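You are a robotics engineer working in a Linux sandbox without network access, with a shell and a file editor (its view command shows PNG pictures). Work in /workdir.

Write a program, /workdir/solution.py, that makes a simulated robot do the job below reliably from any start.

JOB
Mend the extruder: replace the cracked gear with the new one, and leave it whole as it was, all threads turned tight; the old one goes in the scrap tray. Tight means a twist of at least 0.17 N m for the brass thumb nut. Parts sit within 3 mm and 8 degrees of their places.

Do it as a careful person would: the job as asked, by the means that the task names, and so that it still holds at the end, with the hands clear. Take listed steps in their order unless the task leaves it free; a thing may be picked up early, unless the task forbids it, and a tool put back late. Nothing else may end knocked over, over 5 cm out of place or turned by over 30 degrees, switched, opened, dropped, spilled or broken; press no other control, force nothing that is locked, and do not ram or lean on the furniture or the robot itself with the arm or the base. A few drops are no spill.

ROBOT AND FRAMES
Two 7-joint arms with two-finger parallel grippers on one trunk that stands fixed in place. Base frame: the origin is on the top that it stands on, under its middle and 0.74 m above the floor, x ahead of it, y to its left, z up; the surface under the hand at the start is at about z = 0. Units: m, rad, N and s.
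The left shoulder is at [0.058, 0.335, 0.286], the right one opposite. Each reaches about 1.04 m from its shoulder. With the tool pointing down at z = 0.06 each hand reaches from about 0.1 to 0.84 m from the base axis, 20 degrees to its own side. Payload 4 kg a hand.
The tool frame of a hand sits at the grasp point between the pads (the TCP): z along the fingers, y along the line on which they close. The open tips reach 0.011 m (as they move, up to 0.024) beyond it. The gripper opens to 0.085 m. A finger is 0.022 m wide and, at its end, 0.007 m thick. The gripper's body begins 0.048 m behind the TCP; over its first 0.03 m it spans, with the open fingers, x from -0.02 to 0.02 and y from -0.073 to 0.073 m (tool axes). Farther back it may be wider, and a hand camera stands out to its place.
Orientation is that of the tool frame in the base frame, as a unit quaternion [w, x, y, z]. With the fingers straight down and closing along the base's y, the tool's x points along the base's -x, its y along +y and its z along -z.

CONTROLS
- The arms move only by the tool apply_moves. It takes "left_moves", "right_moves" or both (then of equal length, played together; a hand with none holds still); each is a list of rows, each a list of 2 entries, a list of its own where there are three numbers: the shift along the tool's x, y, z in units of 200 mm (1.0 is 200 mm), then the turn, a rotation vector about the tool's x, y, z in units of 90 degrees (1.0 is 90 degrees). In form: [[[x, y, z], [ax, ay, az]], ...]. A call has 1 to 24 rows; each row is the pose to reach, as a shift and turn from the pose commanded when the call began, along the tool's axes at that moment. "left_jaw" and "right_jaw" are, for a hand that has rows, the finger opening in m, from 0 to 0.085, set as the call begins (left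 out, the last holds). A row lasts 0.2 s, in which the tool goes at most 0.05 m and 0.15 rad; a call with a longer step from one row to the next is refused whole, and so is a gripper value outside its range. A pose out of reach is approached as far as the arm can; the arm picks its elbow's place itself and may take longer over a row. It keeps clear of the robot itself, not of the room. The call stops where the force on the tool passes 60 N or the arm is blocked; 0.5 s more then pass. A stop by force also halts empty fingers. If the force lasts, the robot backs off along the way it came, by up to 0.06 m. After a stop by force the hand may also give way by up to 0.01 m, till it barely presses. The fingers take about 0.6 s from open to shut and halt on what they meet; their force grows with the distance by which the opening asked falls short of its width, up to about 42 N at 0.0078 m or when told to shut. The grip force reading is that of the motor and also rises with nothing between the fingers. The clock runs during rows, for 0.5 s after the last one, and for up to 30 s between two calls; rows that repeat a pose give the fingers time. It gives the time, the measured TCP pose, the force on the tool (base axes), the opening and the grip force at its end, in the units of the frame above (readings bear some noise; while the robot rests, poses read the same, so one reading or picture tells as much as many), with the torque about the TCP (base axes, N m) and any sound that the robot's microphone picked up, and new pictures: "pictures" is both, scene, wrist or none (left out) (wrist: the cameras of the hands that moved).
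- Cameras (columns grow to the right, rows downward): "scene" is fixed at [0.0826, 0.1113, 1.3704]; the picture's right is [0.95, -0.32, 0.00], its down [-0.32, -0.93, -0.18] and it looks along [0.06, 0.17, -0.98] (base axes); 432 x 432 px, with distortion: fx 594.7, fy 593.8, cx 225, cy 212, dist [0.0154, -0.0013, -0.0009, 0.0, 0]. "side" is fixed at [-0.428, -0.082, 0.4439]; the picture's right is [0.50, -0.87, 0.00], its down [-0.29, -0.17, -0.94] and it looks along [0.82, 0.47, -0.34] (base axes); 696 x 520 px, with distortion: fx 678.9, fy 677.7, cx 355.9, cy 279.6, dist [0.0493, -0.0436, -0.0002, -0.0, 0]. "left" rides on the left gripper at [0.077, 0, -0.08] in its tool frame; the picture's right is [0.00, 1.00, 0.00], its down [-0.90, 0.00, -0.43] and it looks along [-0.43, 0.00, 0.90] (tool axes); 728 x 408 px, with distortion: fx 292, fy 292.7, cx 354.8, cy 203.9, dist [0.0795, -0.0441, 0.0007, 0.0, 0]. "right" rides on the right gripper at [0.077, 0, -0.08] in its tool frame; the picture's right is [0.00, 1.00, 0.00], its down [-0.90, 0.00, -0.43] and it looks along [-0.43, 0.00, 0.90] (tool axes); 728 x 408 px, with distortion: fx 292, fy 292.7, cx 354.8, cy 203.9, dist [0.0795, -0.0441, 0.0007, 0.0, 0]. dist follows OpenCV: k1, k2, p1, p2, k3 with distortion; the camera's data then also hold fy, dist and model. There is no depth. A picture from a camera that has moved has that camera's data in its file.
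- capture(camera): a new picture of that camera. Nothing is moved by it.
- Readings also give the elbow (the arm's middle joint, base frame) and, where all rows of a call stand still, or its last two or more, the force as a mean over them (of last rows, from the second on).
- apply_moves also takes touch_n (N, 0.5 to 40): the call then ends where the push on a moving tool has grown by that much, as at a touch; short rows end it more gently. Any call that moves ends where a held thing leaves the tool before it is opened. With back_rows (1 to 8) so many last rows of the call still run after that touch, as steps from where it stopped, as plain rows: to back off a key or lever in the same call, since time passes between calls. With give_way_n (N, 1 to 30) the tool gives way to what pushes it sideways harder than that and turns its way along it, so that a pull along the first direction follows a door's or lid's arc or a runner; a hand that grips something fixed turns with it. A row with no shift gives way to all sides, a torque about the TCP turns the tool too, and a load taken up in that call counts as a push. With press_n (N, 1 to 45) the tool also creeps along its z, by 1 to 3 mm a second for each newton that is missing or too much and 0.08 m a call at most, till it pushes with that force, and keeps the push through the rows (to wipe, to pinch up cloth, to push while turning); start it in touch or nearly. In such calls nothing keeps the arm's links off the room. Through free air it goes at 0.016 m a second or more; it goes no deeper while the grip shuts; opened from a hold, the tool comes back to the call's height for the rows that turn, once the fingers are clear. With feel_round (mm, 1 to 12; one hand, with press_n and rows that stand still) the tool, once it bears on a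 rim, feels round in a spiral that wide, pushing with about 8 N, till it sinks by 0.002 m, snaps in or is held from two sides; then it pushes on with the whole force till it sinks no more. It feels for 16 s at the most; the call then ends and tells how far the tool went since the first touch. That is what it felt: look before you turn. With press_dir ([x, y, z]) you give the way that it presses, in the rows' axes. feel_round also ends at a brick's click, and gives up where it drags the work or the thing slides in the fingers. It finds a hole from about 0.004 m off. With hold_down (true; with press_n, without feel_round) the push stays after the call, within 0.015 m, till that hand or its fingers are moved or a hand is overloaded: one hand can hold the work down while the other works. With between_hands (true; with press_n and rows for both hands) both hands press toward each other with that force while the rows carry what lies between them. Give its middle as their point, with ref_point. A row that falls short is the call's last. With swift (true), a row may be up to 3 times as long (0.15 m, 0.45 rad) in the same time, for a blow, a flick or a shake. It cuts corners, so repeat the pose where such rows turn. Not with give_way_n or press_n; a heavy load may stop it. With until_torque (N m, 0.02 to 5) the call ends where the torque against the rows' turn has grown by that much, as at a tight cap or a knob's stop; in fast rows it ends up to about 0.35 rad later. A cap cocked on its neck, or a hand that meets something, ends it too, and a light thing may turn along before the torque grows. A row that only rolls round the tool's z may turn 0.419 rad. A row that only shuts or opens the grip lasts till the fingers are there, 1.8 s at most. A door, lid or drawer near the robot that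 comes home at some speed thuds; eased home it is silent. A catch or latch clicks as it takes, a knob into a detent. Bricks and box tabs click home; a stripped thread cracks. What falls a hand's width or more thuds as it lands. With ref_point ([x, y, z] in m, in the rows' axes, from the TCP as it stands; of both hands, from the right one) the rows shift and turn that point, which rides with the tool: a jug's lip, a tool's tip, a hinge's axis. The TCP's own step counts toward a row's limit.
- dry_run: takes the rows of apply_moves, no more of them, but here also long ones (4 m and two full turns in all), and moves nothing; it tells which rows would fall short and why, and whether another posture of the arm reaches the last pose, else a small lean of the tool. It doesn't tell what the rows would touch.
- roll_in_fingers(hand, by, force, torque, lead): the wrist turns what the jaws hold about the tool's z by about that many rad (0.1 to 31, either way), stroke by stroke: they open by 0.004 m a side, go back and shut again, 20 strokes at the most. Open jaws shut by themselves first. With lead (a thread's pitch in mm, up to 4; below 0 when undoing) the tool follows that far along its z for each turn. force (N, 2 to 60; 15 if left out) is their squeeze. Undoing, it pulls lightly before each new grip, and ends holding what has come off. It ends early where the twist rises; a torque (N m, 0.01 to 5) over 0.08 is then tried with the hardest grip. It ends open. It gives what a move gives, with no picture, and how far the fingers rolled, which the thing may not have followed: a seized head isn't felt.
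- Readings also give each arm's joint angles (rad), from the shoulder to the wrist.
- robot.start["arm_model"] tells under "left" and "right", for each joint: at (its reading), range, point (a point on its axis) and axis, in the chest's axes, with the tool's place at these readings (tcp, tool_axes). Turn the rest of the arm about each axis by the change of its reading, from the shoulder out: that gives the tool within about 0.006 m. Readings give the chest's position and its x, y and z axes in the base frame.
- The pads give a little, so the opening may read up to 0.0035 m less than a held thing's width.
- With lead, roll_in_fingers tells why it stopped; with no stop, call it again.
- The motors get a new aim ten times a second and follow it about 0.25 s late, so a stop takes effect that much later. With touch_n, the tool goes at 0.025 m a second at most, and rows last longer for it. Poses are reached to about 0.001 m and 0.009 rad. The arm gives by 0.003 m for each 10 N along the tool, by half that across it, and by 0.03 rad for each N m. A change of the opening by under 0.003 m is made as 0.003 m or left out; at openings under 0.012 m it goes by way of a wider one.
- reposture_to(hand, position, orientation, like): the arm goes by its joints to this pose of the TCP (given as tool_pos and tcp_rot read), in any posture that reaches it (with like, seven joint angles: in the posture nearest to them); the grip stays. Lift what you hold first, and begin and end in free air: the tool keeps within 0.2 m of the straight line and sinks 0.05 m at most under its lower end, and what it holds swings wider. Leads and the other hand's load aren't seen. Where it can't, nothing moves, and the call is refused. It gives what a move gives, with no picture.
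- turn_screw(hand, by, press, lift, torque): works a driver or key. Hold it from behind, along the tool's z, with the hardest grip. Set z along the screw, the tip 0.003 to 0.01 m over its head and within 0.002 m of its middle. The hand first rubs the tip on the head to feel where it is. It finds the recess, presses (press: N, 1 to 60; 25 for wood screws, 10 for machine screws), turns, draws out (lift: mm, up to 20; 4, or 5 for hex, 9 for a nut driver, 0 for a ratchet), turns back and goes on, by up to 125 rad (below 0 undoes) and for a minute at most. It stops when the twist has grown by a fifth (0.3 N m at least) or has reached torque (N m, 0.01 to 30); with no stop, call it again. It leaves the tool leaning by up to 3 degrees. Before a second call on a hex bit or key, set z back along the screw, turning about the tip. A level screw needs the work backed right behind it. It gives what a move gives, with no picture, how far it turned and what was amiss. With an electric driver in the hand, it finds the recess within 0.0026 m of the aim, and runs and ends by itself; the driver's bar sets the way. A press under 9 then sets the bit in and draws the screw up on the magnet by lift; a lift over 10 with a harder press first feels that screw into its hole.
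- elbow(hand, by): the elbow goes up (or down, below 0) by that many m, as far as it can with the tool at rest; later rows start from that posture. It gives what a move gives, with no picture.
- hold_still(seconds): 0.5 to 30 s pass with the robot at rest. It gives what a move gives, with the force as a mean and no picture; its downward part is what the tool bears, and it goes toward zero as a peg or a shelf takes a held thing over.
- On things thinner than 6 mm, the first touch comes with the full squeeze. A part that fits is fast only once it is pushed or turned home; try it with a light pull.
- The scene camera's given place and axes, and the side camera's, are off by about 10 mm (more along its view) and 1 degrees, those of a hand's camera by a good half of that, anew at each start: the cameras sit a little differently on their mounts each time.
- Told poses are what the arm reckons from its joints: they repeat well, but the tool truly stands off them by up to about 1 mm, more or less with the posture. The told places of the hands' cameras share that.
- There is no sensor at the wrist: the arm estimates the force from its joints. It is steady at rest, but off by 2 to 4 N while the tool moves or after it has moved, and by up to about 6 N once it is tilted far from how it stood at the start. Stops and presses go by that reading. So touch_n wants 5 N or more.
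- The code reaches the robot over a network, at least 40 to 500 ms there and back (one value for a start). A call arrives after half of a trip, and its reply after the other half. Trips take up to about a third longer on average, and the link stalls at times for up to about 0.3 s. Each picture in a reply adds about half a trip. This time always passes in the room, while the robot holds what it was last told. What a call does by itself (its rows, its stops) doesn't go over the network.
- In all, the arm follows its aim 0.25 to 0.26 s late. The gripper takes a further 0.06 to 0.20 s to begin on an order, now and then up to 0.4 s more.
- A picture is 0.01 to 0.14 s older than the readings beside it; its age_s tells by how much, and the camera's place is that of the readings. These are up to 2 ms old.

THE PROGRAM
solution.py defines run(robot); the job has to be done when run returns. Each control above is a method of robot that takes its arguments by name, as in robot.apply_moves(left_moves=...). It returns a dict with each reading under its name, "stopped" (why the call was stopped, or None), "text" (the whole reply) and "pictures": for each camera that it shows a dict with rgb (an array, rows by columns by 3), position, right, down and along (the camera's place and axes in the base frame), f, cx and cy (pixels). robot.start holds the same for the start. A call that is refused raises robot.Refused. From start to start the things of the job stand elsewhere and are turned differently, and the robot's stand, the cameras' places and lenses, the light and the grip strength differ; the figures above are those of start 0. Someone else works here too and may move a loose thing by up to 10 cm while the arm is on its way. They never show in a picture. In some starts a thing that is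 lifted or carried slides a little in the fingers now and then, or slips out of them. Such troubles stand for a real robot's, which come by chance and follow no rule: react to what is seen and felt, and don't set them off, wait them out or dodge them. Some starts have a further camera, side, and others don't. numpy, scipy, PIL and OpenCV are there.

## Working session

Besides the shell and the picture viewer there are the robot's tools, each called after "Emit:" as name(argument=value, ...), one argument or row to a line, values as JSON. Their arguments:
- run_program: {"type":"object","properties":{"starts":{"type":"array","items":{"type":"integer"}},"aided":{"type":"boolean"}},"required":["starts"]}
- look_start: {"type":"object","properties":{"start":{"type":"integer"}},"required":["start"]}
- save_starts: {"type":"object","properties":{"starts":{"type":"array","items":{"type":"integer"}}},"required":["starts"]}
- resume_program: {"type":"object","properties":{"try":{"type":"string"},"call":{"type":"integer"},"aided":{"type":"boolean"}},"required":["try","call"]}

Start 0 reads:
t: 0.0
left_tool_pos: [0.3908, 0.5998, 0.3775]
left_tcp_rot: [0.0, 0.0, 1.0, 0.0]
left_force: [0.0, -0.1, -0.2]
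left_torque: [0.01, 0.0, -0.01]
left_opening: 0.0853
left_gripper_force: 0.0
left_joint angles: [-0.393, 0.276, 0.414, 1.326, -0.11, 1.562, -2.347]
left_elbow: [0.1661, 0.3801, 0.69]
right_tool_pos: [0.3765, 0.0049, 0.2759]
right_tcp_rot: [0.0, 0.0, 1.0, 0.0]
right_force: [-0.1, -0.5, -0.1]
right_torque: [0.06, -0.03, 0.0]
right_opening: 0.0853
right_gripper_force: 0.0
right_joint angles: [0.808, 0.389, -0.003, 1.471, 0.002, 1.281, 2.328]
right_elbow: [0.1741, -0.218, 0.675]
chest position: [-0.0001, -0.0, 0.2856]
chest axes: [[1.0, 0.0002, 0.0], [-0.0002, 1.0, 0.0], [0.0, 0.0, 1.0]]
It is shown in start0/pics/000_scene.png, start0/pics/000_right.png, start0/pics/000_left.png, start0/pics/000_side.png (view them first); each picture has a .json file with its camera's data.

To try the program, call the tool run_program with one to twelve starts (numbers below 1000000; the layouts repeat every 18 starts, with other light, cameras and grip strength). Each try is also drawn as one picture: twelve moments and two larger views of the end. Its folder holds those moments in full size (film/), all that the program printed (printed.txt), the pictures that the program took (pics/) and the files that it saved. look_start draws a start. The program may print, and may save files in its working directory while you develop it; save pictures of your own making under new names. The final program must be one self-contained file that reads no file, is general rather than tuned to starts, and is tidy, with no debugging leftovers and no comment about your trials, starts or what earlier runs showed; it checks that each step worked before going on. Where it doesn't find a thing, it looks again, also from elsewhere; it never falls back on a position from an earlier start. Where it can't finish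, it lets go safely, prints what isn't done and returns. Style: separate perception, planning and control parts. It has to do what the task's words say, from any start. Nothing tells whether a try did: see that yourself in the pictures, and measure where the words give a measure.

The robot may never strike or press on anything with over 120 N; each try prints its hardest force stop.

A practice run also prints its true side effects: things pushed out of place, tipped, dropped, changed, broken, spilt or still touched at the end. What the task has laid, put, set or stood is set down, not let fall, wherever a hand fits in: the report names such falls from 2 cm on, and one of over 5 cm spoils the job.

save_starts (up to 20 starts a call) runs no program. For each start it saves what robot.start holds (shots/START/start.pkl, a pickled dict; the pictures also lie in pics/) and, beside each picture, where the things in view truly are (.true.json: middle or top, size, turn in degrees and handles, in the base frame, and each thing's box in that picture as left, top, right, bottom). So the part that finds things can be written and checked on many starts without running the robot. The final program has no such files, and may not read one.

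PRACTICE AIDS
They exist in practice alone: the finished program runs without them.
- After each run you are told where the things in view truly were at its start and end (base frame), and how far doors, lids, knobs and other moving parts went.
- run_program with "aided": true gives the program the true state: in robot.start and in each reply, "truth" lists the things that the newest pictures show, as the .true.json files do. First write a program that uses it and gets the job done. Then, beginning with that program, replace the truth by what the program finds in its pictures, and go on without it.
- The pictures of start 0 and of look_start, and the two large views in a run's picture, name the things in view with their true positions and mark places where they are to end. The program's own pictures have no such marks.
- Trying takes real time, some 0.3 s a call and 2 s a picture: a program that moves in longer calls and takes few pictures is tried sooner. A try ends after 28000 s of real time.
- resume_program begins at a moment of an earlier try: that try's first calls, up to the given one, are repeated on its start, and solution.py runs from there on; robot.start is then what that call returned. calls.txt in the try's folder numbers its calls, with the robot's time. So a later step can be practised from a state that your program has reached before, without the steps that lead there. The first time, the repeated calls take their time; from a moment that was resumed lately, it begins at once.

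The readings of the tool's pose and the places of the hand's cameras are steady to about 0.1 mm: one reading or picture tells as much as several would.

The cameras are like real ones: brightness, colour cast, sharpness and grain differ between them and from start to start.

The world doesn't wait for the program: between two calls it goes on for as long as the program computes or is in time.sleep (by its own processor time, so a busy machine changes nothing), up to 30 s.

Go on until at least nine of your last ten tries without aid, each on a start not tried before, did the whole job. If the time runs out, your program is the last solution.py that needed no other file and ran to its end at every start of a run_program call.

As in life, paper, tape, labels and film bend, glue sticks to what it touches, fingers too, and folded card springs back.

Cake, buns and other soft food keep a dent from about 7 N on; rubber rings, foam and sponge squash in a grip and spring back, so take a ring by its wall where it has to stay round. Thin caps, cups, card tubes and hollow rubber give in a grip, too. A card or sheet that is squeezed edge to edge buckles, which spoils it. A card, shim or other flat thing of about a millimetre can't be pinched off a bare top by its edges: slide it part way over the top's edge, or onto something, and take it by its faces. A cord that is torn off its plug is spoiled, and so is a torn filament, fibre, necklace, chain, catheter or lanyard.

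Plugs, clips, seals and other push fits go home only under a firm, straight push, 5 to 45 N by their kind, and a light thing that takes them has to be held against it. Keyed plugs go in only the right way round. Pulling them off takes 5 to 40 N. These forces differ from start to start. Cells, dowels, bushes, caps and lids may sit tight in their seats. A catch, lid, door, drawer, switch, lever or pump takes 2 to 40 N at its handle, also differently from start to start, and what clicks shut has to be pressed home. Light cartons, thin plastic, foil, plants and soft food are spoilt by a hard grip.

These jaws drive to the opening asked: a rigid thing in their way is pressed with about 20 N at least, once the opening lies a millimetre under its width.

```bash
cd /workdir; ls -laR . | head -50; cat start0/pics/*.json; nproc; free -g; python3 -c "import cv2, scipy, numpy; print(cv2.__version__, scipy.__version__, numpy.__version__)"; pip list 2>/dev/null
```

```text
.:
total 16
drwxr-xr-x  4 agent agent 4096 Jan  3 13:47 .
drwxr-xr-x 22 root  root  4096 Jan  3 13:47 ..
drwxr-xr-x  2 agent agent 4096 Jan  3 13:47 pics
drwxr-xr-x  3 agent agent 4096 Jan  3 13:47 start0

./pics:
total 8
drwxr-xr-x 2 agent agent 4096 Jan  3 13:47 .
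drwxr-xr-x 4 agent agent 4096 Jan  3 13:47 ..

./start0:
total 12
drwxr-xr-x 3 agent agent 4096 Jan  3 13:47 .
drwxr-xr-x 4 agent agent 4096 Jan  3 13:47 ..
drwxr-xr-x 2 agent agent 4096 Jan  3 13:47 pics

./start0/pics:
total 1548
drwxr-xr-x 2 agent agent   4096 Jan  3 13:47 .
drwxr-xr-x 3 agent agent   4096 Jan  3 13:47 ..
-rw-r--r-- 1 agent agent    269 Jan  1  1970 000_left.json
-rw-r--r-- 1 agent agent 362982 Jan  1  1970 000_left.png
-rw-r--r-- 1 agent agent    271 Jan  1  1970 000_right.json
-rw-r--r-- 1 agent agent 426627 Jan  1  1970 000_right.png
-rw-r--r-- 1 agent agent    270 Jan  1  1970 000_scene.json
-rw-r--r-- 1 agent agent 284410 Jan  1  1970 000_scene.png
-rw-r--r-- 1 agent agent    274 Jan  1  1970 000_side.json
-rw-r--r-- 1 agent agent 476342 Jan  1  1970 000_side.png
{"position": [0.3138, 0.5985, 0.4572], "right": [0.0007, 1.0, 0.0011], "down": [0.9029, -0.0011, 0.4299], "along": [0.4299, 0.0006, -0.9029], "f": 292.0, "cx": 354.8, "cy": 203.9, "fy": 292.7, "dist": [0.0795, -0.0441, 0.0007, 0.0, 0], "model": "radial", "age_s": 0.02}{"position": [0.3005, 0.0059, 0.3551], "right": [0.0004, 1.0, 0.0001], "down": [0.9029, -0.0005, 0.4297], "along": [0.4297, -0.0001, -0.9029], "f": 292.0, "cx": 354.8, "cy": 203.9, "fy": 292.7, "dist": [0.0795, -0.0441, 0.0007, 0.0, 0], "model": "radial", "age_s": 0.018}{"position": [0.0826, 0.1113, 1.3704], "right": [0.946, -0.3242, 0.0], "down": [-0.3187, -0.93, -0.1829], "along": [0.0593, 0.173, -0.9831], "f": 594.7, "cx": 225.0, "cy": 212.0, "fy": 593.8, "dist": [0.0154, -0.0013, -0.0009, 0.0, 0], "model": "radial", "age_s": 0.037}{"position": [-0.428, -0.082, 0.4439], "right": [0.4982, -0.8671, 0.0], "down": [-0.2932, -0.1685, -0.9411], "along": [0.816, 0.4689, -0.3382], "f": 678.9, "cx": 355.9, "cy": 279.6, "fy": 677.7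, "dist": [0.0493, -0.0436, -0.0002, -0.0, 0], "model": "radial", "age_s": 0.018}2
               total        used        free      shared  buff/cache   available
Mem:               3           0           3           0           0           3
Swap:              0           0           0
4.12.0 1.16.1 2.3.5
```

View /workdir/start0/pics/000_scene.png

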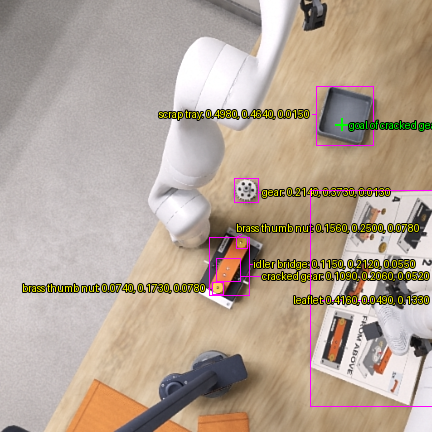

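View /workdir/start0/pics/000_right.png

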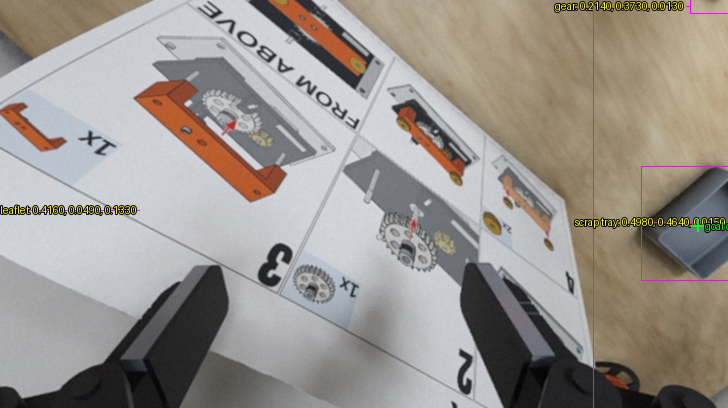

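View /workdir/start0/pics/000_left.png

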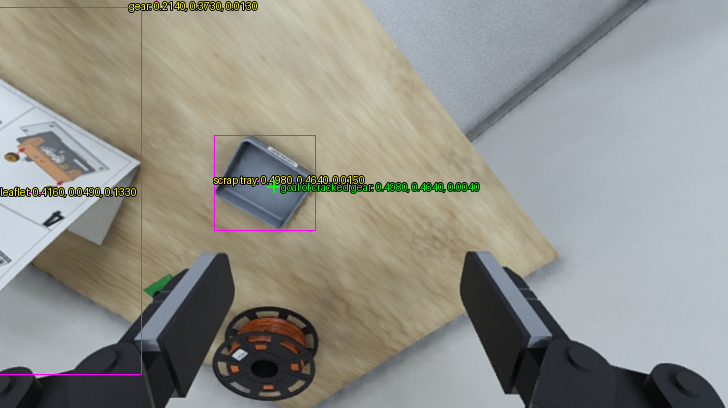

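View /workdir/start0/pics/000_side.png

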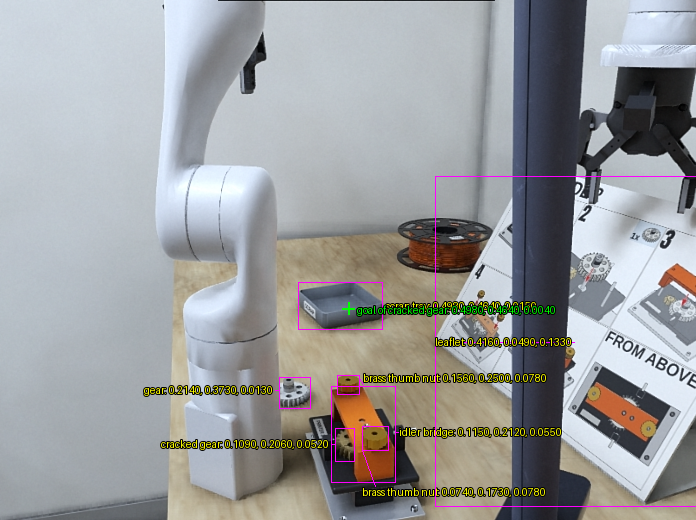

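Emit:
save_starts(
  starts=[0,1,2,3,4,5,6,7,8,9,10,11,12,13,14,15,16,17],
)

```text
shots/0: start.pkl, pics/000_scene.true.json, pics/000_right.true.json, pics/000_left.true.json, pics/000_side.true.json
shots/1: start.pkl, pics/000_scene.true.json, pics/000_right.true.json, pics/000_left.true.json, pics/000_side.true.json
shots/2: start.pkl, pics/000_scene.true.json, pics/000_right.true.json, pics/000_left.true.json, pics/000_side.true.json
shots/3: start.pkl, pics/000_scene.true.json, pics/000_right.true.json, pics/000_left.true.json, pics/000_side.true.json
shots/4: start.pkl, pics/000_scene.true.json, pics/000_right.true.json, pics/000_left.true.json, pics/000_side.true.json
shots/5: start.pkl, pics/000_scene.true.json, pics/000_right.true.json, pics/000_left.true.json, pics/000_side.true.json
shots/6: start.pkl, pics/000_scene.true.json, pics/000_right.true.json, pics/000_left.true.json, pics/000_side.true.json
shots/7: start.pkl, pics/000_scene.true.json, pics/000_right.true.json, pics/000_left.true.json, pics/000_side.true.json
shots/8: start.pkl, pics/000_scene.true.json, pics/000_right.true.json, pics/000_left.true.json, pics/000_side.true.json
shots/9: start.pkl, pics/000_scene.true.json, pics/000_right.true.json, pics/000_left.true.json, pics/000_side.true.json
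shots/10: start.pkl, pics/000_scene.true.json, pics/000_right.true.json, pics/000_left.true.json, pics/000_side.true.json
shots/11: start.pkl, pics/000_scene.true.json, pics/000_right.true.json, pics/000_left.true.json, pics/000_side.true.json
shots/12: start.pkl, pics/000_scene.true.json, pics/000_right.true.json, pics/000_left.true.json, pics/000_side.true.json
shots/13: start.pkl, pics/000_scene.true.json, pics/000_right.true.json, pics/000_left.true.json, pics/000_side.true.json
shots/14: start.pkl, pics/000_scene.true.json, pics/000_right.true.json, pics/000_left.true.json, pics/000_side.true.json
start 15: the simulator could not run this start; take another
shots/16: start.pkl, pics/000_scene.true.json, pics/000_right.true.json, pics/000_left.true.json, pics/000_side.true.json
shots/17: start.pkl, pics/000_scene.true.json, pics/000_right.true.json, pics/000_left.true.json, pics/000_side.true.json
```

```bash
cd /workdir; ls -R shots/0 shots/1; cat shots/0/pics/*scene.true.json; echo; python3 -c "
import pickle
s=pickle.load(open('shots/0/start.pkl','rb'))
for k,v in s.items():
    if k=='pictures':
        for c,p in v.items(): print(c,{a:(b if a!='rgb' else b.shape) for a,b in p.items()})
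    else: print(k,':',v)
"
```

```text
shots/0:
pics
start.pkl

shots/0/pics:
000_left.json
000_left.png
000_left.true.json
000_right.json
000_right.png
000_right.true.json
000_scene.json
000_scene.png
000_scene.true.json
000_side.json
000_side.png
000_side.true.json

shots/1:
pics
start.pkl

shots/1/pics:
000_left.json
000_left.png
000_left.true.json
000_right.json
000_right.png
000_right.true.json
000_scene.json
000_scene.png
000_scene.true.json
000_side.json
000_side.png
000_side.true.json
{"time_s": 0.0, "things": [{"name": "gear", "centre": [0.214, 0.373, 0.013], "size": [0.056, 0.056, 0.026], "yaw": 35.0, "tilt": 0, "foot_top_z": [0.0, 0.026], "box": [234, 178, 258, 202]}, {"name": "idler bridge", "centre": [0.115, 0.212, 0.055], "size": [0.126, 0.036, 0.034], "yaw": -137.0, "tilt": 0, "foot_top_z": [0.038, 0.072], "box": [209, 237, 249, 295]}, {"name": "brass thumb nut", "centre": [0.156, 0.25, 0.078], "size": [0.024, 0.024, 0.014], "yaw": -137.0, "tilt": 0, "foot_top_z": [0.071, 0.085], "box": [236, 237, 247, 248]}, {"name": "brass thumb nut", "centre": [0.074, 0.173, 0.078], "size": [0.024, 0.024, 0.014], "yaw": -137.0, "tilt": 0, "foot_top_z": [0.071, 0.085], "box": [212, 282, 223, 294]}, {"name": "cracked gear", "centre": [0.109, 0.206, 0.052], "size": [0.056, 0.056, 0.026], "yaw": -137.0, "tilt": 0, "foot_top_z": [0.039, 0.065], "box": [216, 258, 240, 281]}, {"name": "tray", "top": [0.498, 0.464, 0.004], "size": [0.114, 0.104], "yaw": -125.0}, {"name": "leaflet", "centre": [0.416, 0.049, 0.133], "size": [0.42, 0.193, 0.265], "yaw": -127.0, "tilt": 0, "foot_top_z": [0.0, 0.265], "box": [310, 190, 451, 406]}, {"name": "scrap tray", "centre": [0.498, 0.464, 0.015], "size": [0.12, 0.11, 0.03], "yaw": -125.0, "tilt": 0, "foot_top_z": [0.0, 0.03], "box": [316, 86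, 373, 145]}]}
stopped : None
text : t: 0.0
left_tool_pos: [0.3908, 0.5998, 0.3775]
left_tcp_rot: [0.0, 0.0, 1.0, 0.0]
left_force: [0.0, -0.1, -0.2]
left_torque: [0.01, 0.0, -0.01]
left_opening: 0.0853
left_gripper_force: 0.0
left_joint angles: [-0.393, 0.276, 0.414, 1.326, -0.11, 1.562, -2.347]
left_elbow: [0.1661, 0.3801, 0.69]
right_tool_pos: [0.3765, 0.0049, 0.2759]
right_tcp_rot: [0.0, 0.0, 1.0, 0.0]
right_force: [-0.1, -0.5, -0.1]
right_torque: [0.06, -0.03, 0.0]
right_opening: 0.0853
right_gripper_force: 0.0
right_joint angles: [0.808, 0.389, -0.003, 1.471, 0.002, 1.281, 2.328]
right_elbow: [0.1741, -0.218, 0.675]
chest position: [-0.0001, -0.0, 0.2856]
chest axes: [[1.0, 0.0002, 0.0], [-0.0002, 1.0, 0.0], [0.0, 0.0, 1.0]]
t : 0.0
left_tool_pos : [0.3908, 0.5998, 0.3775]
left_tcp_rot : [0.0, 0.0, 1.0, 0.0]
left_force : [0.0, -0.1, -0.2]
left_torque : [0.01, 0.0, -0.01]
left_opening : 0.0853
left_gripper_force : 0.0
left_joint angles : [-0.393, 0.276, 0.414, 1.326, -0.11, 1.562, -2.347]
left_elbow : [0.1661, 0.3801, 0.69]
right_tool_pos : [0.3765, 0.0049, 0.2759]
right_tcp_rot : [0.0, 0.0, 1.0, 0.0]
right_force : [-0.1, -0.5, -0.1]
right_torque : [0.06, -0.03, 0.0]
right_opening : 0.0853
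right_gripper_force : 0.0
right_joint angles : [0.808, 0.389, -0.003, 1.471, 0.002, 1.281, 2.328]
right_elbow : [0.1741, -0.218, 0.675]
chest position : [-0.0001, -0.0, 0.2856]
chest axes : [[1.0, 0.0002, 0.0], [-0.0002, 1.0, 0.0], [0.0, 0.0, 1.0]]
scene {'position': array([0.0826, 0.1113, 1.3704]), 'right': array([ 0.946 , -0.3242,  0.    ]), 'down': array([-0.3187, -0.93  , -0.1829]), 'along': array([ 0.0593,  0.173 , -0.9831]), 'f': 594.7, 'cx': 225.0, 'cy': 212.0, 'fy': 593.8, 'dist': array([ 0.0154, -0.0013, -0.0009,  0.    ,  0.    ]), 'model': 'radial', 'age_s': 0.037, 'rgb': (432, 432, 3)}
right {'position': array([0.3005, 0.0059, 0.3551]), 'right': array([4.e-04, 1.e+00, 1.e-04]), 'down': array([ 9.029e-01, -5.000e-04,  4.297e-01]), 'along': array([ 4.297e-01, -1.000e-04, -9.029e-01]), 'f': 292.0, 'cx': 354.8, 'cy': 203.9, 'fy': 292.7, 'dist': array([ 0.0795, -0.0441,  0.0007,  0.    ,  0.    ]), 'model': 'radial', 'age_s': 0.018, 'rgb': (408, 728, 3)}
left {'position': array([0.3138, 0.5985, 0.4572]), 'right': array([7.0e-04, 1.0e+00, 1.1e-03]), 'down': array([ 0.9029, -0.0011,  0.4299]), 'along': array([ 4.299e-01,  6.000e-04, -9.029e-01]), 'f': 292.0, 'cx': 354.8, 'cy': 203.9, 'fy': 292.7, 'dist': array([ 0.0795, -0.0441,  0.0007,  0.    ,  0.    ]), 'model': 'radial', 'age_s': 0.02, 'rgb': (408, 728, 3)}
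side {'position': array([-0.428 , -0.082 ,  0.4439]), 'right': array([ 0.4982, -0.8671,  0.    ]), 'down': array([-0.2932, -0.1685, -0.9411]), 'along': array([ 0.816 ,  0.4689, -0.3382]), 'f': 678.9, 'cx': 355.9, 'cy': 279.6, 'fy': 677.7, 'dist': array([ 0.0493, -0.0436, -0.0002, -0.    ,  0.    ]), 'model': 'radial', 'age_s': 0.018, 'rgb': (520, 696, 3)}
arm_model : {'left': {'at': [-0.39218, 0.27489, 0.41417, 1.32575, -0.10926, 1.56242, -2.34782], 'range': [[-3.05433, 3.05433], [-2.19911, 2.19911], [-3.05433, 3.05433], [0.03491, 2.53073], [-3.05433, 3.05433], [-2.04204, 2.04204], [-3.05433, 3.05433]], 'point': [[0.06, 0.33, -0.1283], [0.0579, 0.335, 0.0], [0.1083, 0.3627, 0.2025], [0.1656, 0.3801, 0.4043], [0.3163, 0.5241, 0.402], [0.3908, 0.5995, 0.4012], [0.3909, 0.5995, 0.2338]], 'axis': [[0.0, 0.0, -1.0], [-0.3821, 0.9241, 0.0], [0.2509, 0.1037, 0.9624], [-0.7078, 0.6979, 0.1093], [0.7015, 0.7126, -0.0076], [-0.7126, 0.7016, 0.0002], [0.0004, 0.0008, -1.0]], 'slides': [False, False, False, False, False, False, False], 'tcp': [0.391, 0.5996, 0.0917], 'tool_axes': [[-1.0, 0.0005, -0.0004], [0.0005, 1.0, 0.0008], [0.0004, 0.0008, -1.0]]}, 'right': {'at': [0.80879, 0.38868, -0.00332, 1.47219, 0.00157, 1.28072, 2.32897], 'range': [[-3.05433, 3.05433], [-2.19911, 2.19911], [-3.05433, 3.05433], [0.03491, 2.53073], [-3.05433, 3.05433], [-2.04204, 2.04204], [-3.05433, 3.05433]], 'point': [[0.06, -0.33, -0.1283], [0.0639, -0.3337, 0.0], [0.1235, -0.2804, 0.1947], [0.1739, -0.2184, 0.3894], [0.3067, -0.069, 0.3298], [0.3764, 0.0048, 0.2995], [0.3763, 0.0049, 0.1321]], 'axis': [[0.0, 0.0, 1.0], [-0.7235, 0.6904, 0.0], [-0.2616, -0.2741, -0.9254], [-0.7256, 0.6881, 0.0013], [-0.6591, -0.6956, 0.286], [-0.7259, 0.6878, -0.0001], [-0.0001, 0.0001, 1.0]], 'slides': [False, False,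 False, False, False, False, False], 'tcp': [0.3763, 0.0049, -0.01], 'tool_axes': [[-1.0, 0.0002, -0.0001], [0.0002, 1.0, -0.0001], [0.0001, -0.0001, -1.0]]}}
```

```bash
cd /workdir; python3 -c "
import pickle, json, glob, cv2, numpy as np
ims=[]
for i in range(18):
    try: s=pickle.load(open(f'shots/{i}/start.pkl','rb'))
    except: continue
    print('==',i, 'L',s['left_tool_pos'],s['left_tcp_rot'],'R',s['right_tool_pos'],s['right_tcp_rot'],s['chest position'], [k for k in s if k in ('scene','side')], 'sh',s['arm_model']['left']['point'][:2],s['arm_model']['right']['point'][:2])
    print('   scene', s['scene']['position'], s['scene']['along'], s['scene']['f'], s['scene']['rgb'].shape, s['left']['f'], s['left']['rgb'].shape)
    seen={}
    for f in glob.glob(f'shots/{i}/pics/*.true.json'):
        for t in json.load(open(f))['things']:
            seen[(t['name'],tuple(t.get('centre',t.get('top'))))]=t
    for k,t in sorted(seen.items()):
        print('    ',t['name'],t.get('centre',t.get('top')),t['size'],t['yaw'])
    im=cv2.resize(s['scene']['rgb'][:,:,::-1],(432,432)).copy()
    cv2.putText(im,str(i),(5,25),0,1,(0,0,255),2)
    ims.append(im)
while len(ims)<18: ims.append(np.zeros_like(ims[0]))
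cv2.imwrite('pics/m1.png',np.vstack([np.hstack(ims[i*3:i*3+3]) for i in range(3)]))
cv2.imwrite('pics/m2.png',np.vstack([np.hstack(ims[i*3:i*3+3]) for i in range(3,6)]))
"
```

```text
== 0 L [0.3908, 0.5998, 0.3775] [0.0, 0.0, 1.0, 0.0] R [0.3765, 0.0049, 0.2759] [0.0, 0.0, 1.0, 0.0] [-0.0001, -0.0, 0.2856] [] sh [[0.06, 0.33, -0.1283], [0.0579, 0.335, 0.0]] [[0.06, -0.33, -0.1283], [0.0639, -0.3337, 0.0]]Traceback (most recent call last):
  File "<string>", line 8, in <module>
    print('   scene', s['scene']['position'], s['scene']['along'], s['scene']['f'], s['scene']['rgb'].shape, s['left']['f'], s['left']['rgb'].shape)
                      ~^^^^^^^^^
KeyError: 'scene'
```

View /workdir/pics/m1.png

```text
The path /workdir/pics/m1.png does not exist. Please provide a valid path.
```

View /workdir/pics/m2.png

```text
The path /workdir/pics/m2.png does not exist. Please provide a valid path.
```

```bash
cd /workdir; python3 -c "
import pickle, json, glob, cv2, numpy as np
ims=[]
for i in range(18):
    try: s=pickle.load(open(f'shots/{i}/start.pkl','rb'))
    except: continue
    P=s['pictures']
    print('==',i, 'L',s['left_tool_pos'],s['left_tcp_rot'],'R',s['right_tool_pos'],s['right_tcp_rot'],s['chest position'], [k for k in P if k in ('scene','side')], 'sh',s['arm_model']['left']['point'][:2],s['arm_model']['right']['point'][:2])
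    print('   scene', P['scene']['position'], P['scene']['along'], P['scene']['f'], P['scene']['rgb'].shape, P['left']['f'], P['left']['rgb'].shape)
    seen={}
    for f in glob.glob(f'shots/{i}/pics/*.true.json'):
        for t in json.load(open(f))['things']:
            seen[(t['name'],tuple(t.get('centre',t.get('top'))))]=t
    for k,t in sorted(seen.items()):
        if t['name']!='tray': print('    ',t['name'],t.get('centre',t.get('top')),t['size'],t['yaw'])
    im=cv2.resize(P['scene']['rgb'][:,:,::-1],(432,432)).copy()
    cv2.putText(im,str(i),(5,25),0,1,(0,0,255),2)
    ims.append(im)
while len(ims)<18: ims.append(np.zeros_like(ims[0]))
cv2.imwrite('pics/m1.png',np.vstack([np.hstack(ims[i*3:i*3+3]) for i in range(3)]))
cv2.imwrite('pics/m2.png',np.vstack([np.hstack(ims[i*3:i*3+3]) for i in range(3,6)]))
"
```

```text
== 0 L [0.3908, 0.5998, 0.3775] [0.0, 0.0, 1.0, 0.0] R [0.3765, 0.0049, 0.2759] [0.0, 0.0, 1.0, 0.0] [-0.0001, -0.0, 0.2856] ['scene', 'side'] sh [[0.06, 0.33, -0.1283], [0.0579, 0.335, 0.0]] [[0.06, -0.33, -0.1283], [0.0639, -0.3337, 0.0]]
   scene [0.0826 0.1113 1.3704] [ 0.0593  0.173  -0.9831] 594.7 (432, 432, 3) 292.0 (408, 728, 3)
     brass thumb nut [0.074, 0.173, 0.078] [0.024, 0.024, 0.014] -137.0
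     brass thumb nut [0.156, 0.25, 0.078] [0.024, 0.024, 0.014] -137.0
     cracked gear [0.109, 0.206, 0.052] [0.056, 0.056, 0.026] -137.0
     gear [0.214, 0.373, 0.013] [0.056, 0.056, 0.026] 35.0
     idler bridge [0.115, 0.212, 0.055] [0.126, 0.036, 0.034] -137.0
     leaflet [0.416, 0.049, 0.133] [0.42, 0.193, 0.265] -127.0
     scrap tray [0.498, 0.464, 0.015] [0.12, 0.11, 0.03] -125.0
== 1 L [0.438, 0.6115, 0.3044] [0.0, 0.0, 1.0, -0.001] R [0.3702, 0.0687, 0.3773] [0.0, 0.001, 1.0, 0.0] [-0.0001, 0.0, 0.2859] ['scene', 'side'] sh [[0.06, 0.33, -0.1283], [0.0582, 0.3351, 0.0]] [[0.06, -0.33, -0.1283], [0.0643, -0.3332, 0.0]]
   scene [0.2303 0.1365 1.0512] [-0.1196  0.0946 -0.9883] 463.6 (432, 432, 3) 292.0 (408, 728, 3)
     brass thumb nut [0.007, 0.105, 0.078] [0.024, 0.024, 0.014] -129.0
     brass thumb nut [0.078, 0.192, 0.078] [0.024, 0.024, 0.014] -129.0
     cracked gear [0.038, 0.142, 0.052] [0.056, 0.056, 0.026] -129.0
     gear [0.224, 0.301, 0.013] [0.056, 0.056, 0.026] 129.0
     idler bridge [0.043, 0.148, 0.055] [0.126, 0.036, 0.034] -129.0
     leaflet [0.399, 0.039, 0.133] [0.42, 0.193, 0.265] -124.0
     orange filament spool [0.762, 0.467, 0.032] [0.2, 0.2, 0.063] 166.0
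     scrap tray [0.239, 0.458, 0.015] [0.12, 0.11, 0.03] 11.0
== 2 L [0.4062, 0.5849, 0.3177] [0.001, 0.0, 1.0, 0.001] R [0.3751, 0.0239, 0.3721] [0.0, -0.001, 1.0, 0.0] [-0.0001, 0.0, 0.2857] ['scene', 'side'] sh [[0.06, 0.33, -0.1283], [0.0581, 0.335, 0.0]] [[0.06, -0.33, -0.1283], [0.064, -0.3336, 0.0]]
   scene [0.3733 0.2556 1.1116] [-0.2255 -0.2618 -0.9384] 518.5 (432, 432, 3) 292.0 (408, 728, 3)
     brass thumb nut [0.106, 0.217, 0.078] [0.024, 0.024, 0.014] 93.0
     brass thumb nut [0.111, 0.105, 0.078] [0.024, 0.024, 0.014] 93.0
     cracked gear [0.108, 0.169, 0.052] [0.056, 0.056, 0.026] 93.0
     gear [0.217, -0.046, 0.013] [0.056, 0.056, 0.026] 86.0
     idler bridge [0.108, 0.161, 0.055] [0.126, 0.036, 0.034] 93.0
== 3 L [0.3986, 0.4533, 0.333] [0.001, 0.0, 1.0, 0.0] R [0.3758, 0.0216, 0.3003] [-0.001, -0.001, 1.0, -0.001] [-0.0002, 0.0, 0.2858] ['scene', 'side'] sh [[0.06, 0.33, -0.1283], [0.062, 0.335, 0.0]] [[0.06, -0.33, -0.1283], [0.064, -0.3336, 0.0]]
   scene [0.294  0.0677 0.9761] [-0.1946  0.2066 -0.9589] 487.2 (432, 432, 3) 292.0 (408, 728, 3)
     brass thumb nut [0.031, 0.126, 0.078] [0.024, 0.024, 0.014] -134.0
     brass thumb nut [0.108, 0.207, 0.078] [0.024, 0.024, 0.014] -134.0
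     cracked gear [0.064, 0.161, 0.052] [0.056, 0.056, 0.026] -134.0
     gear [0.231, 0.235, 0.013] [0.056, 0.056, 0.026] -16.0
     idler bridge [0.07, 0.167, 0.055] [0.126, 0.036, 0.034] -134.0
     leaflet [0.351, -0.022, 0.133] [0.42, 0.193, 0.265] -150.0
     scrap tray [0.171, 0.445, 0.015] [0.12, 0.11, 0.03] -127.0
== 4 L [0.4138, 0.4809, 0.3155] [0.001, 0.0, 1.0, 0.0] R [0.3753, 0.0241, 0.2859] [0.0, -0.001, 1.0, -0.001] [-0.0001, -0.0, 0.2858] ['scene', 'side'] sh [[0.06, 0.33, -0.1283], [0.0606, 0.3353, 0.0]] [[0.06, -0.33, -0.1283], [0.064, -0.3336, 0.0]]
   scene [0.2478 0.0805 0.9724] [-0.0824  0.2038 -0.9755] 459.3 (432, 432, 3) 292.0 (408, 728, 3)
     brass thumb nut [0.065, 0.161, 0.078] [0.024, 0.024, 0.014] -137.0
     brass thumb nut [0.146, 0.238, 0.078] [0.024, 0.024, 0.014] -137.0
     cracked gear [0.099, 0.194, 0.052] [0.056, 0.056, 0.026] -137.0
     gear [0.322, 0.285, 0.013] [0.056, 0.056, 0.026] -19.0
     idler bridge [0.105, 0.2, 0.055] [0.126, 0.036, 0.034] -137.0
     leaflet [0.475, 0.076, 0.133] [0.42, 0.193, 0.265] -128.0
     scrap tray [0.205, 0.404, 0.015] [0.12, 0.11, 0.03] 66.0
== 5 L [0.478, 0.5648, 0.3053] [0.0, 0.0, 1.0, 0.0] R [0.3705, 0.0664, 0.347] [0.001, 0.0, 1.0, 0.001] [0.0001, -0.0002, 0.2857] ['scene', 'side'] sh [[0.06, 0.33, -0.1283], [0.0592, 0.3353, 0.0]] [[0.06, -0.33, -0.1283], [0.0642, -0.3333, 0.0]]
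   scene [0.3815 0.2418 1.003 ] [-0.2731  0.0537 -0.9605] 507.3 (432, 432, 3) 292.0 (408, 728, 3)
     brass thumb nut [0.107, 0.175, 0.078] [0.024, 0.024, 0.014] -140.0
     brass thumb nut [0.192, 0.248, 0.078] [0.024, 0.024, 0.014] -140.0
     cracked gear [0.143, 0.207, 0.052] [0.056, 0.056, 0.026] -140.0
     gear [0.259, 0.295, 0.013] [0.056, 0.056, 0.026] 175.0
     idler bridge [0.149, 0.212, 0.055] [0.126, 0.036, 0.034] -140.0
     leaflet [0.317, 0.098, 0.133] [0.42, 0.193, 0.265] -135.0
     scrap tray [0.361, 0.421, 0.015] [0.12, 0.11, 0.03] -105.0
== 6 L [0.4676, 0.5638, 0.328] [0.0, 0.0, 1.0, 0.0] R [0.3738, 0.04, 0.3542] [0.0, 0.0, 1.0, 0.0] [-0.0001, -0.0001, 0.2859] ['scene', 'side'] sh [[0.06, 0.33, -0.1283], [0.0593, 0.3353, 0.0]] [[0.06, -0.33, -0.1283], [0.0641, -0.3335, 0.0]]
   scene [-0.1     0.2167  1.0056] [ 0.2402  0.0198 -0.9705] 456.4 (432, 432, 3) 292.0 (408, 728, 3)
     brass thumb nut [0.028, 0.116, 0.078] [0.024, 0.024, 0.014] -133.0
     brass thumb nut [0.105, 0.197, 0.078] [0.024, 0.024, 0.014] -133.0
     cracked gear [0.061, 0.151, 0.052] [0.056, 0.056, 0.026] -133.0
     gear [0.139, 0.269, 0.013] [0.056, 0.056, 0.026] 90.0
     idler bridge [0.066, 0.157, 0.055] [0.126, 0.036, 0.034] -133.0
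     leaflet [0.371, 0.043, 0.133] [0.42, 0.193, 0.265] -123.0
     scrap tray [0.296, 0.346, 0.015] [0.12, 0.11, 0.03] -54.0
== 7 L [0.3713, 0.5052, 0.3321] [0.0, 0.0, 1.0, 0.0] R [0.3755, 0.0222, 0.3448] [0.0, 0.001, 1.0, 0.0] [0.0001, 0.0002, 0.2856] ['scene', 'side'] sh [[0.06, 0.33, -0.1283], [0.0599, 0.3354, 0.0]] [[0.06, -0.33, -0.1283], [0.064, -0.3336, 0.0]]
   scene [0.4441 0.283  1.0367] [-0.3174 -0.2182 -0.9229] 594.7 (432, 432, 3) 292.0 (408, 728, 3)
     brass thumb nut [0.081, 0.246, 0.078] [0.024, 0.024, 0.014] 97.0
     brass thumb nut [0.094, 0.135, 0.078] [0.024, 0.024, 0.014] 97.0
     cracked gear [0.087, 0.198, 0.052] [0.056, 0.056, 0.026] 97.0
     gear [0.124, 0.066, 0.013] [0.056, 0.056, 0.026] 128.0
     idler bridge [0.088, 0.19, 0.055] [0.126, 0.036, 0.034] 97.0
== 8 L [0.4131, 0.5595, 0.3482] [-0.001, 0.0, 1.0, -0.001] R [0.3759, 0.0174, 0.3251] [0.0, 0.0, 1.0, 0.0] [-0.0001, -0.0001, 0.2859] ['scene', 'side'] sh [[0.06, 0.33, -0.1283], [0.0589, 0.3353, 0.0]] [[0.06, -0.33, -0.1283], [0.064, -0.3336, 0.0]]
   scene [0.1576 0.092  1.0079] [ 5.000e-04  2.260e-01 -9.741e-01] 430.5 (432, 432, 3) 292.0 (408, 728, 3)
     brass thumb nut [0.057, 0.149, 0.078] [0.024, 0.024, 0.014] -137.0
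     brass thumb nut [0.139, 0.225, 0.078] [0.024, 0.024, 0.014] -137.0
     cracked gear [0.092, 0.181, 0.052] [0.056, 0.056, 0.026] -137.0
     gear [0.256, 0.318, 0.013] [0.056, 0.056, 0.026] -19.0
     idler bridge [0.098, 0.187, 0.055] [0.126, 0.036, 0.034] -137.0
     leaflet [0.384, 0.033, 0.133] [0.42, 0.193, 0.265] -133.0
     scrap tray [0.382, 0.477, 0.015] [0.12, 0.11, 0.03] -121.0
== 9 L [0.4106, 0.4741, 0.3355] [0.0, 0.0, 1.0, 0.0] R [0.3748, 0.032, 0.2779] [0.0, 0.0, 1.0, 0.0] [-0.0, 0.0001, 0.2857] ['scene', 'side'] sh [[0.06, 0.33, -0.1283], [0.0602, 0.3354, 0.0]] [[0.06, -0.33, -0.1283], [0.064, -0.3335, 0.0]]
   scene [0.3027 0.1939 1.0152] [-0.1242  0.1755 -0.9766] 434.7 (432, 432, 3) 292.0 (408, 728, 3)
     brass thumb nut [0.046, 0.162, 0.078] [0.024, 0.024, 0.014] -138.0
     brass thumb nut [0.13, 0.237, 0.078] [0.024, 0.024, 0.014] -138.0
     cracked gear [0.082, 0.194, 0.052] [0.056, 0.056, 0.026] -138.0
     gear [0.235, 0.461, 0.013] [0.056, 0.056, 0.026] 74.0
     idler bridge [0.088, 0.2, 0.055] [0.126, 0.036, 0.034] -138.0
     leaflet [0.454, 0.079, 0.133] [0.42, 0.193, 0.265] -132.0
     scrap tray [0.475, 0.441, 0.015] [0.12, 0.11, 0.03] -138.0
== 10 L [0.4027, 0.532, 0.3353] [0.0, 0.0, 1.0, 0.0] R [0.3756, 0.0159, 0.3214] [0.0, 0.0, 1.0, 0.0] [-0.0001, -0.0002, 0.2857] ['scene', 'side'] sh [[0.06, 0.33, -0.1283], [0.0596, 0.3354, 0.0]] [[0.06, -0.33, -0.1283], [0.064, -0.3336, 0.0]]
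   scene [0.1329 0.0627 0.9562] [ 0.1205  0.3621 -0.9243] 430.8 (432, 432, 3) 292.0 (408, 728, 3)
     brass thumb nut [0.073, 0.165, 0.078] [0.024, 0.024, 0.014] -140.0
     brass thumb nut [0.159, 0.236, 0.078] [0.024, 0.024, 0.014] -140.0
     cracked gear [0.109, 0.195, 0.052] [0.056, 0.056, 0.026] -140.0
     gear [0.265, 0.386, 0.013] [0.056, 0.056, 0.026] 40.0
     idler bridge [0.116, 0.201, 0.055] [0.126, 0.036, 0.034] -140.0
     leaflet [0.451, 0.075, 0.133] [0.42, 0.193, 0.265] -150.0
     scrap tray [0.441, 0.472, 0.015] [0.12, 0.11, 0.03] -140.0
== 11 L [0.3734, 0.555, 0.3168] [-0.002, 0.001, 1.0, 0.0] R [0.3757, 0.0071, 0.316] [0.0, 0.0, 1.0, 0.0] [-0.0, -0.0, 0.286] ['scene', 'side'] sh [[0.06, 0.33, -0.1283], [0.0587, 0.3352, 0.0]] [[0.06, -0.33, -0.1283], [0.0639, -0.3336, 0.0]]
   scene [0.4503 0.0498 0.9566] [-0.2353  0.3125 -0.9203] 460.7 (432, 432, 3) 292.0 (408, 728, 3)
     brass thumb nut [0.059, 0.155, 0.078] [0.024, 0.024, 0.014] -138.0
     brass thumb nut [0.142, 0.23, 0.078] [0.024, 0.024, 0.014] -138.0
     cracked gear [0.095, 0.187, 0.052] [0.056, 0.056, 0.026] -138.0
     gear [0.269, 0.313, 0.013] [0.056, 0.056, 0.026] -177.0
     idler bridge [0.101, 0.192, 0.055] [0.126, 0.036, 0.034] -138.0
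     leaflet [0.371, -0.017, 0.133] [0.42, 0.193, 0.265] -154.0
     scrap tray [0.483, 0.452, 0.015] [0.12, 0.11, 0.03] -155.0
== 12 L [0.4226, 0.4633, 0.3304] [0.0, -0.001, 1.0, 0.0] R [0.3719, 0.0571, 0.3047] [0.0, 0.001, 1.0, 0.001] [0.0001, 0.0001, 0.2858] ['scene', 'side'] sh [[0.06, 0.33, -0.1283], [0.0617, 0.3351, 0.0]] [[0.06, -0.33, -0.1283], [0.0643, -0.3332, 0.0]]
   scene [0.3289 0.1757 1.3831] [-0.1341  0.1723 -0.9759] 594.7 (432, 432, 3) 292.0 (408, 728, 3)
     brass thumb nut [0.044, 0.145, 0.078] [0.024, 0.024, 0.014] -136.0
     brass thumb nut [0.125, 0.222, 0.078] [0.024, 0.024, 0.014] -136.0
     cracked gear [0.079, 0.178, 0.052] [0.056, 0.056, 0.026] -136.0
     gear [0.321, 0.417, 0.013] [0.056, 0.056, 0.026] 56.0
     idler bridge [0.085, 0.183, 0.055] [0.126, 0.036, 0.034] -136.0
     leaflet [0.403, 0.181, 0.133] [0.42, 0.193, 0.265] -133.0
     scrap tray [0.4, 0.537, 0.015] [0.12, 0.11, 0.03] -117.0
== 13 L [0.4405, 0.61, 0.2707] [0.0, 0.001, 1.0, 0.0] R [0.3729, 0.0471, 0.3175] [0.001, 0.0, 1.0, 0.001] [0.0, 0.0001, 0.2857] ['scene', 'side'] sh [[0.06, 0.33, -0.1283], [0.0576, 0.3348, 0.0]] [[0.06, -0.33, -0.1283], [0.0641, -0.3334, 0.0]]
   scene [0.2295 0.1176 1.0052] [-0.143   0.2046 -0.9683] 592.4 (432, 432, 3) 292.0 (408, 728, 3)
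     brass thumb nut [0.029, 0.125, 0.078] [0.024, 0.024, 0.014] -133.0
     brass thumb nut [0.105, 0.207, 0.078] [0.024, 0.024, 0.014] -133.0
     cracked gear [0.062, 0.16, 0.052] [0.056, 0.056, 0.026] -133.0
     gear [0.278, 0.334, 0.013] [0.056, 0.056, 0.026] 109.0
     idler bridge [0.067, 0.166, 0.055] [0.126, 0.036, 0.034] -133.0
     leaflet [0.353, 0.138, 0.133] [0.42, 0.193, 0.265] -132.0
     scrap tray [0.241, 0.474, 0.015] [0.12, 0.11, 0.03] -36.0
== 14 L [0.4054, 0.6214, 0.3478] [0.0, 0.0, 1.0, -0.001] R [0.3705, 0.0625, 0.3192] [-0.001, -0.001, 1.0, -0.001] [-0.0001, 0.0, 0.2856] ['scene', 'side'] sh [[0.06, 0.33, -0.1283], [0.0577, 0.3349, 0.0]] [[0.06, -0.33, -0.1283], [0.0642, -0.3334, 0.0]]
   scene [0.4219 0.4328 1.0416] [-0.1722 -0.1145 -0.9784] 454.5 (432, 432, 3) 292.0 (408, 728, 3)
     brass thumb nut [0.07, 0.183, 0.078] [0.024, 0.024, 0.014] -138.0
     brass thumb nut [0.153, 0.258, 0.078] [0.024, 0.024, 0.014] -138.0
     cracked gear [0.106, 0.215, 0.052] [0.056, 0.056, 0.026] -138.0
     gear [0.193, 0.335, 0.013] [0.056, 0.056, 0.026] 122.0
     idler bridge [0.111, 0.221, 0.055] [0.126, 0.036, 0.034] -138.0
     leaflet [0.443, 0.073, 0.133] [0.42, 0.193, 0.265] -130.0
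     scrap tray [0.462, 0.517, 0.015] [0.12, 0.11, 0.03] -111.0
== 16 L [0.425, 0.461, 0.3693] [0.0, -0.001, 1.0, 0.0] R [0.3761, 0.0188, 0.3629] [0.0, -0.002, 1.0, 0.0] [0.0002, -0.0002, 0.2858] ['scene', 'side'] sh [[0.06, 0.33, -0.1283], [0.0602, 0.3354, 0.0]] [[0.06, -0.33, -0.1283], [0.0641, -0.3335, 0.0]]
   scene [0.1985 0.1167 1.0001] [-0.0445  0.1839 -0.9819] 395.1 (432, 432, 3) 292.0 (408, 728, 3)
     brass thumb nut [0.042, 0.13, 0.078] [0.024, 0.024, 0.014] -134.0
     brass thumb nut [0.121, 0.21, 0.078] [0.024, 0.024, 0.014] -134.0
     cracked gear [0.076, 0.164, 0.052] [0.056, 0.056, 0.026] -134.0
     gear [0.286, 0.322, 0.013] [0.056, 0.056, 0.026] -24.0
     idler bridge [0.082, 0.17, 0.055] [0.126, 0.036, 0.034] -134.0
     leaflet [0.436, 0.014, 0.133] [0.42, 0.193, 0.265] -140.0
     scrap tray [0.298, 0.477, 0.015] [0.12, 0.11, 0.03] -50.0
== 17 L [0.4169, 0.5307, 0.3001] [0.0, 0.0, 1.0, 0.0] R [0.3709, 0.0653, 0.3322] [0.0, 0.0, 1.0, 0.001] [0.0001, 0.0001, 0.2858] ['scene', 'side'] sh [[0.06, 0.33, -0.1283], [0.0597, 0.3354, 0.0]] [[0.06, -0.33, -0.1283], [0.0643, -0.3332, 0.0]]
   scene [0.4318 0.0055 1.3282] [-0.1344  0.2974 -0.9452] 594.7 (432, 432, 3) 292.0 (408, 728, 3)
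     brass thumb nut [0.087, 0.16, 0.078] [0.024, 0.024, 0.014] -141.0
     brass thumb nut [0.173, 0.232, 0.078] [0.024, 0.024, 0.014] -141.0
     cracked gear [0.124, 0.191, 0.052] [0.056, 0.056, 0.026] -141.0
     gear [0.218, 0.37, 0.013] [0.056, 0.056, 0.026] -134.0
     idler bridge [0.13, 0.196, 0.055] [0.126, 0.036, 0.034] -141.0
     leaflet [0.297, 0.098, 0.133] [0.42, 0.193, 0.265] -145.0
     scrap tray [0.543, 0.424, 0.015] [0.12, 0.11, 0.03] -159.0
```

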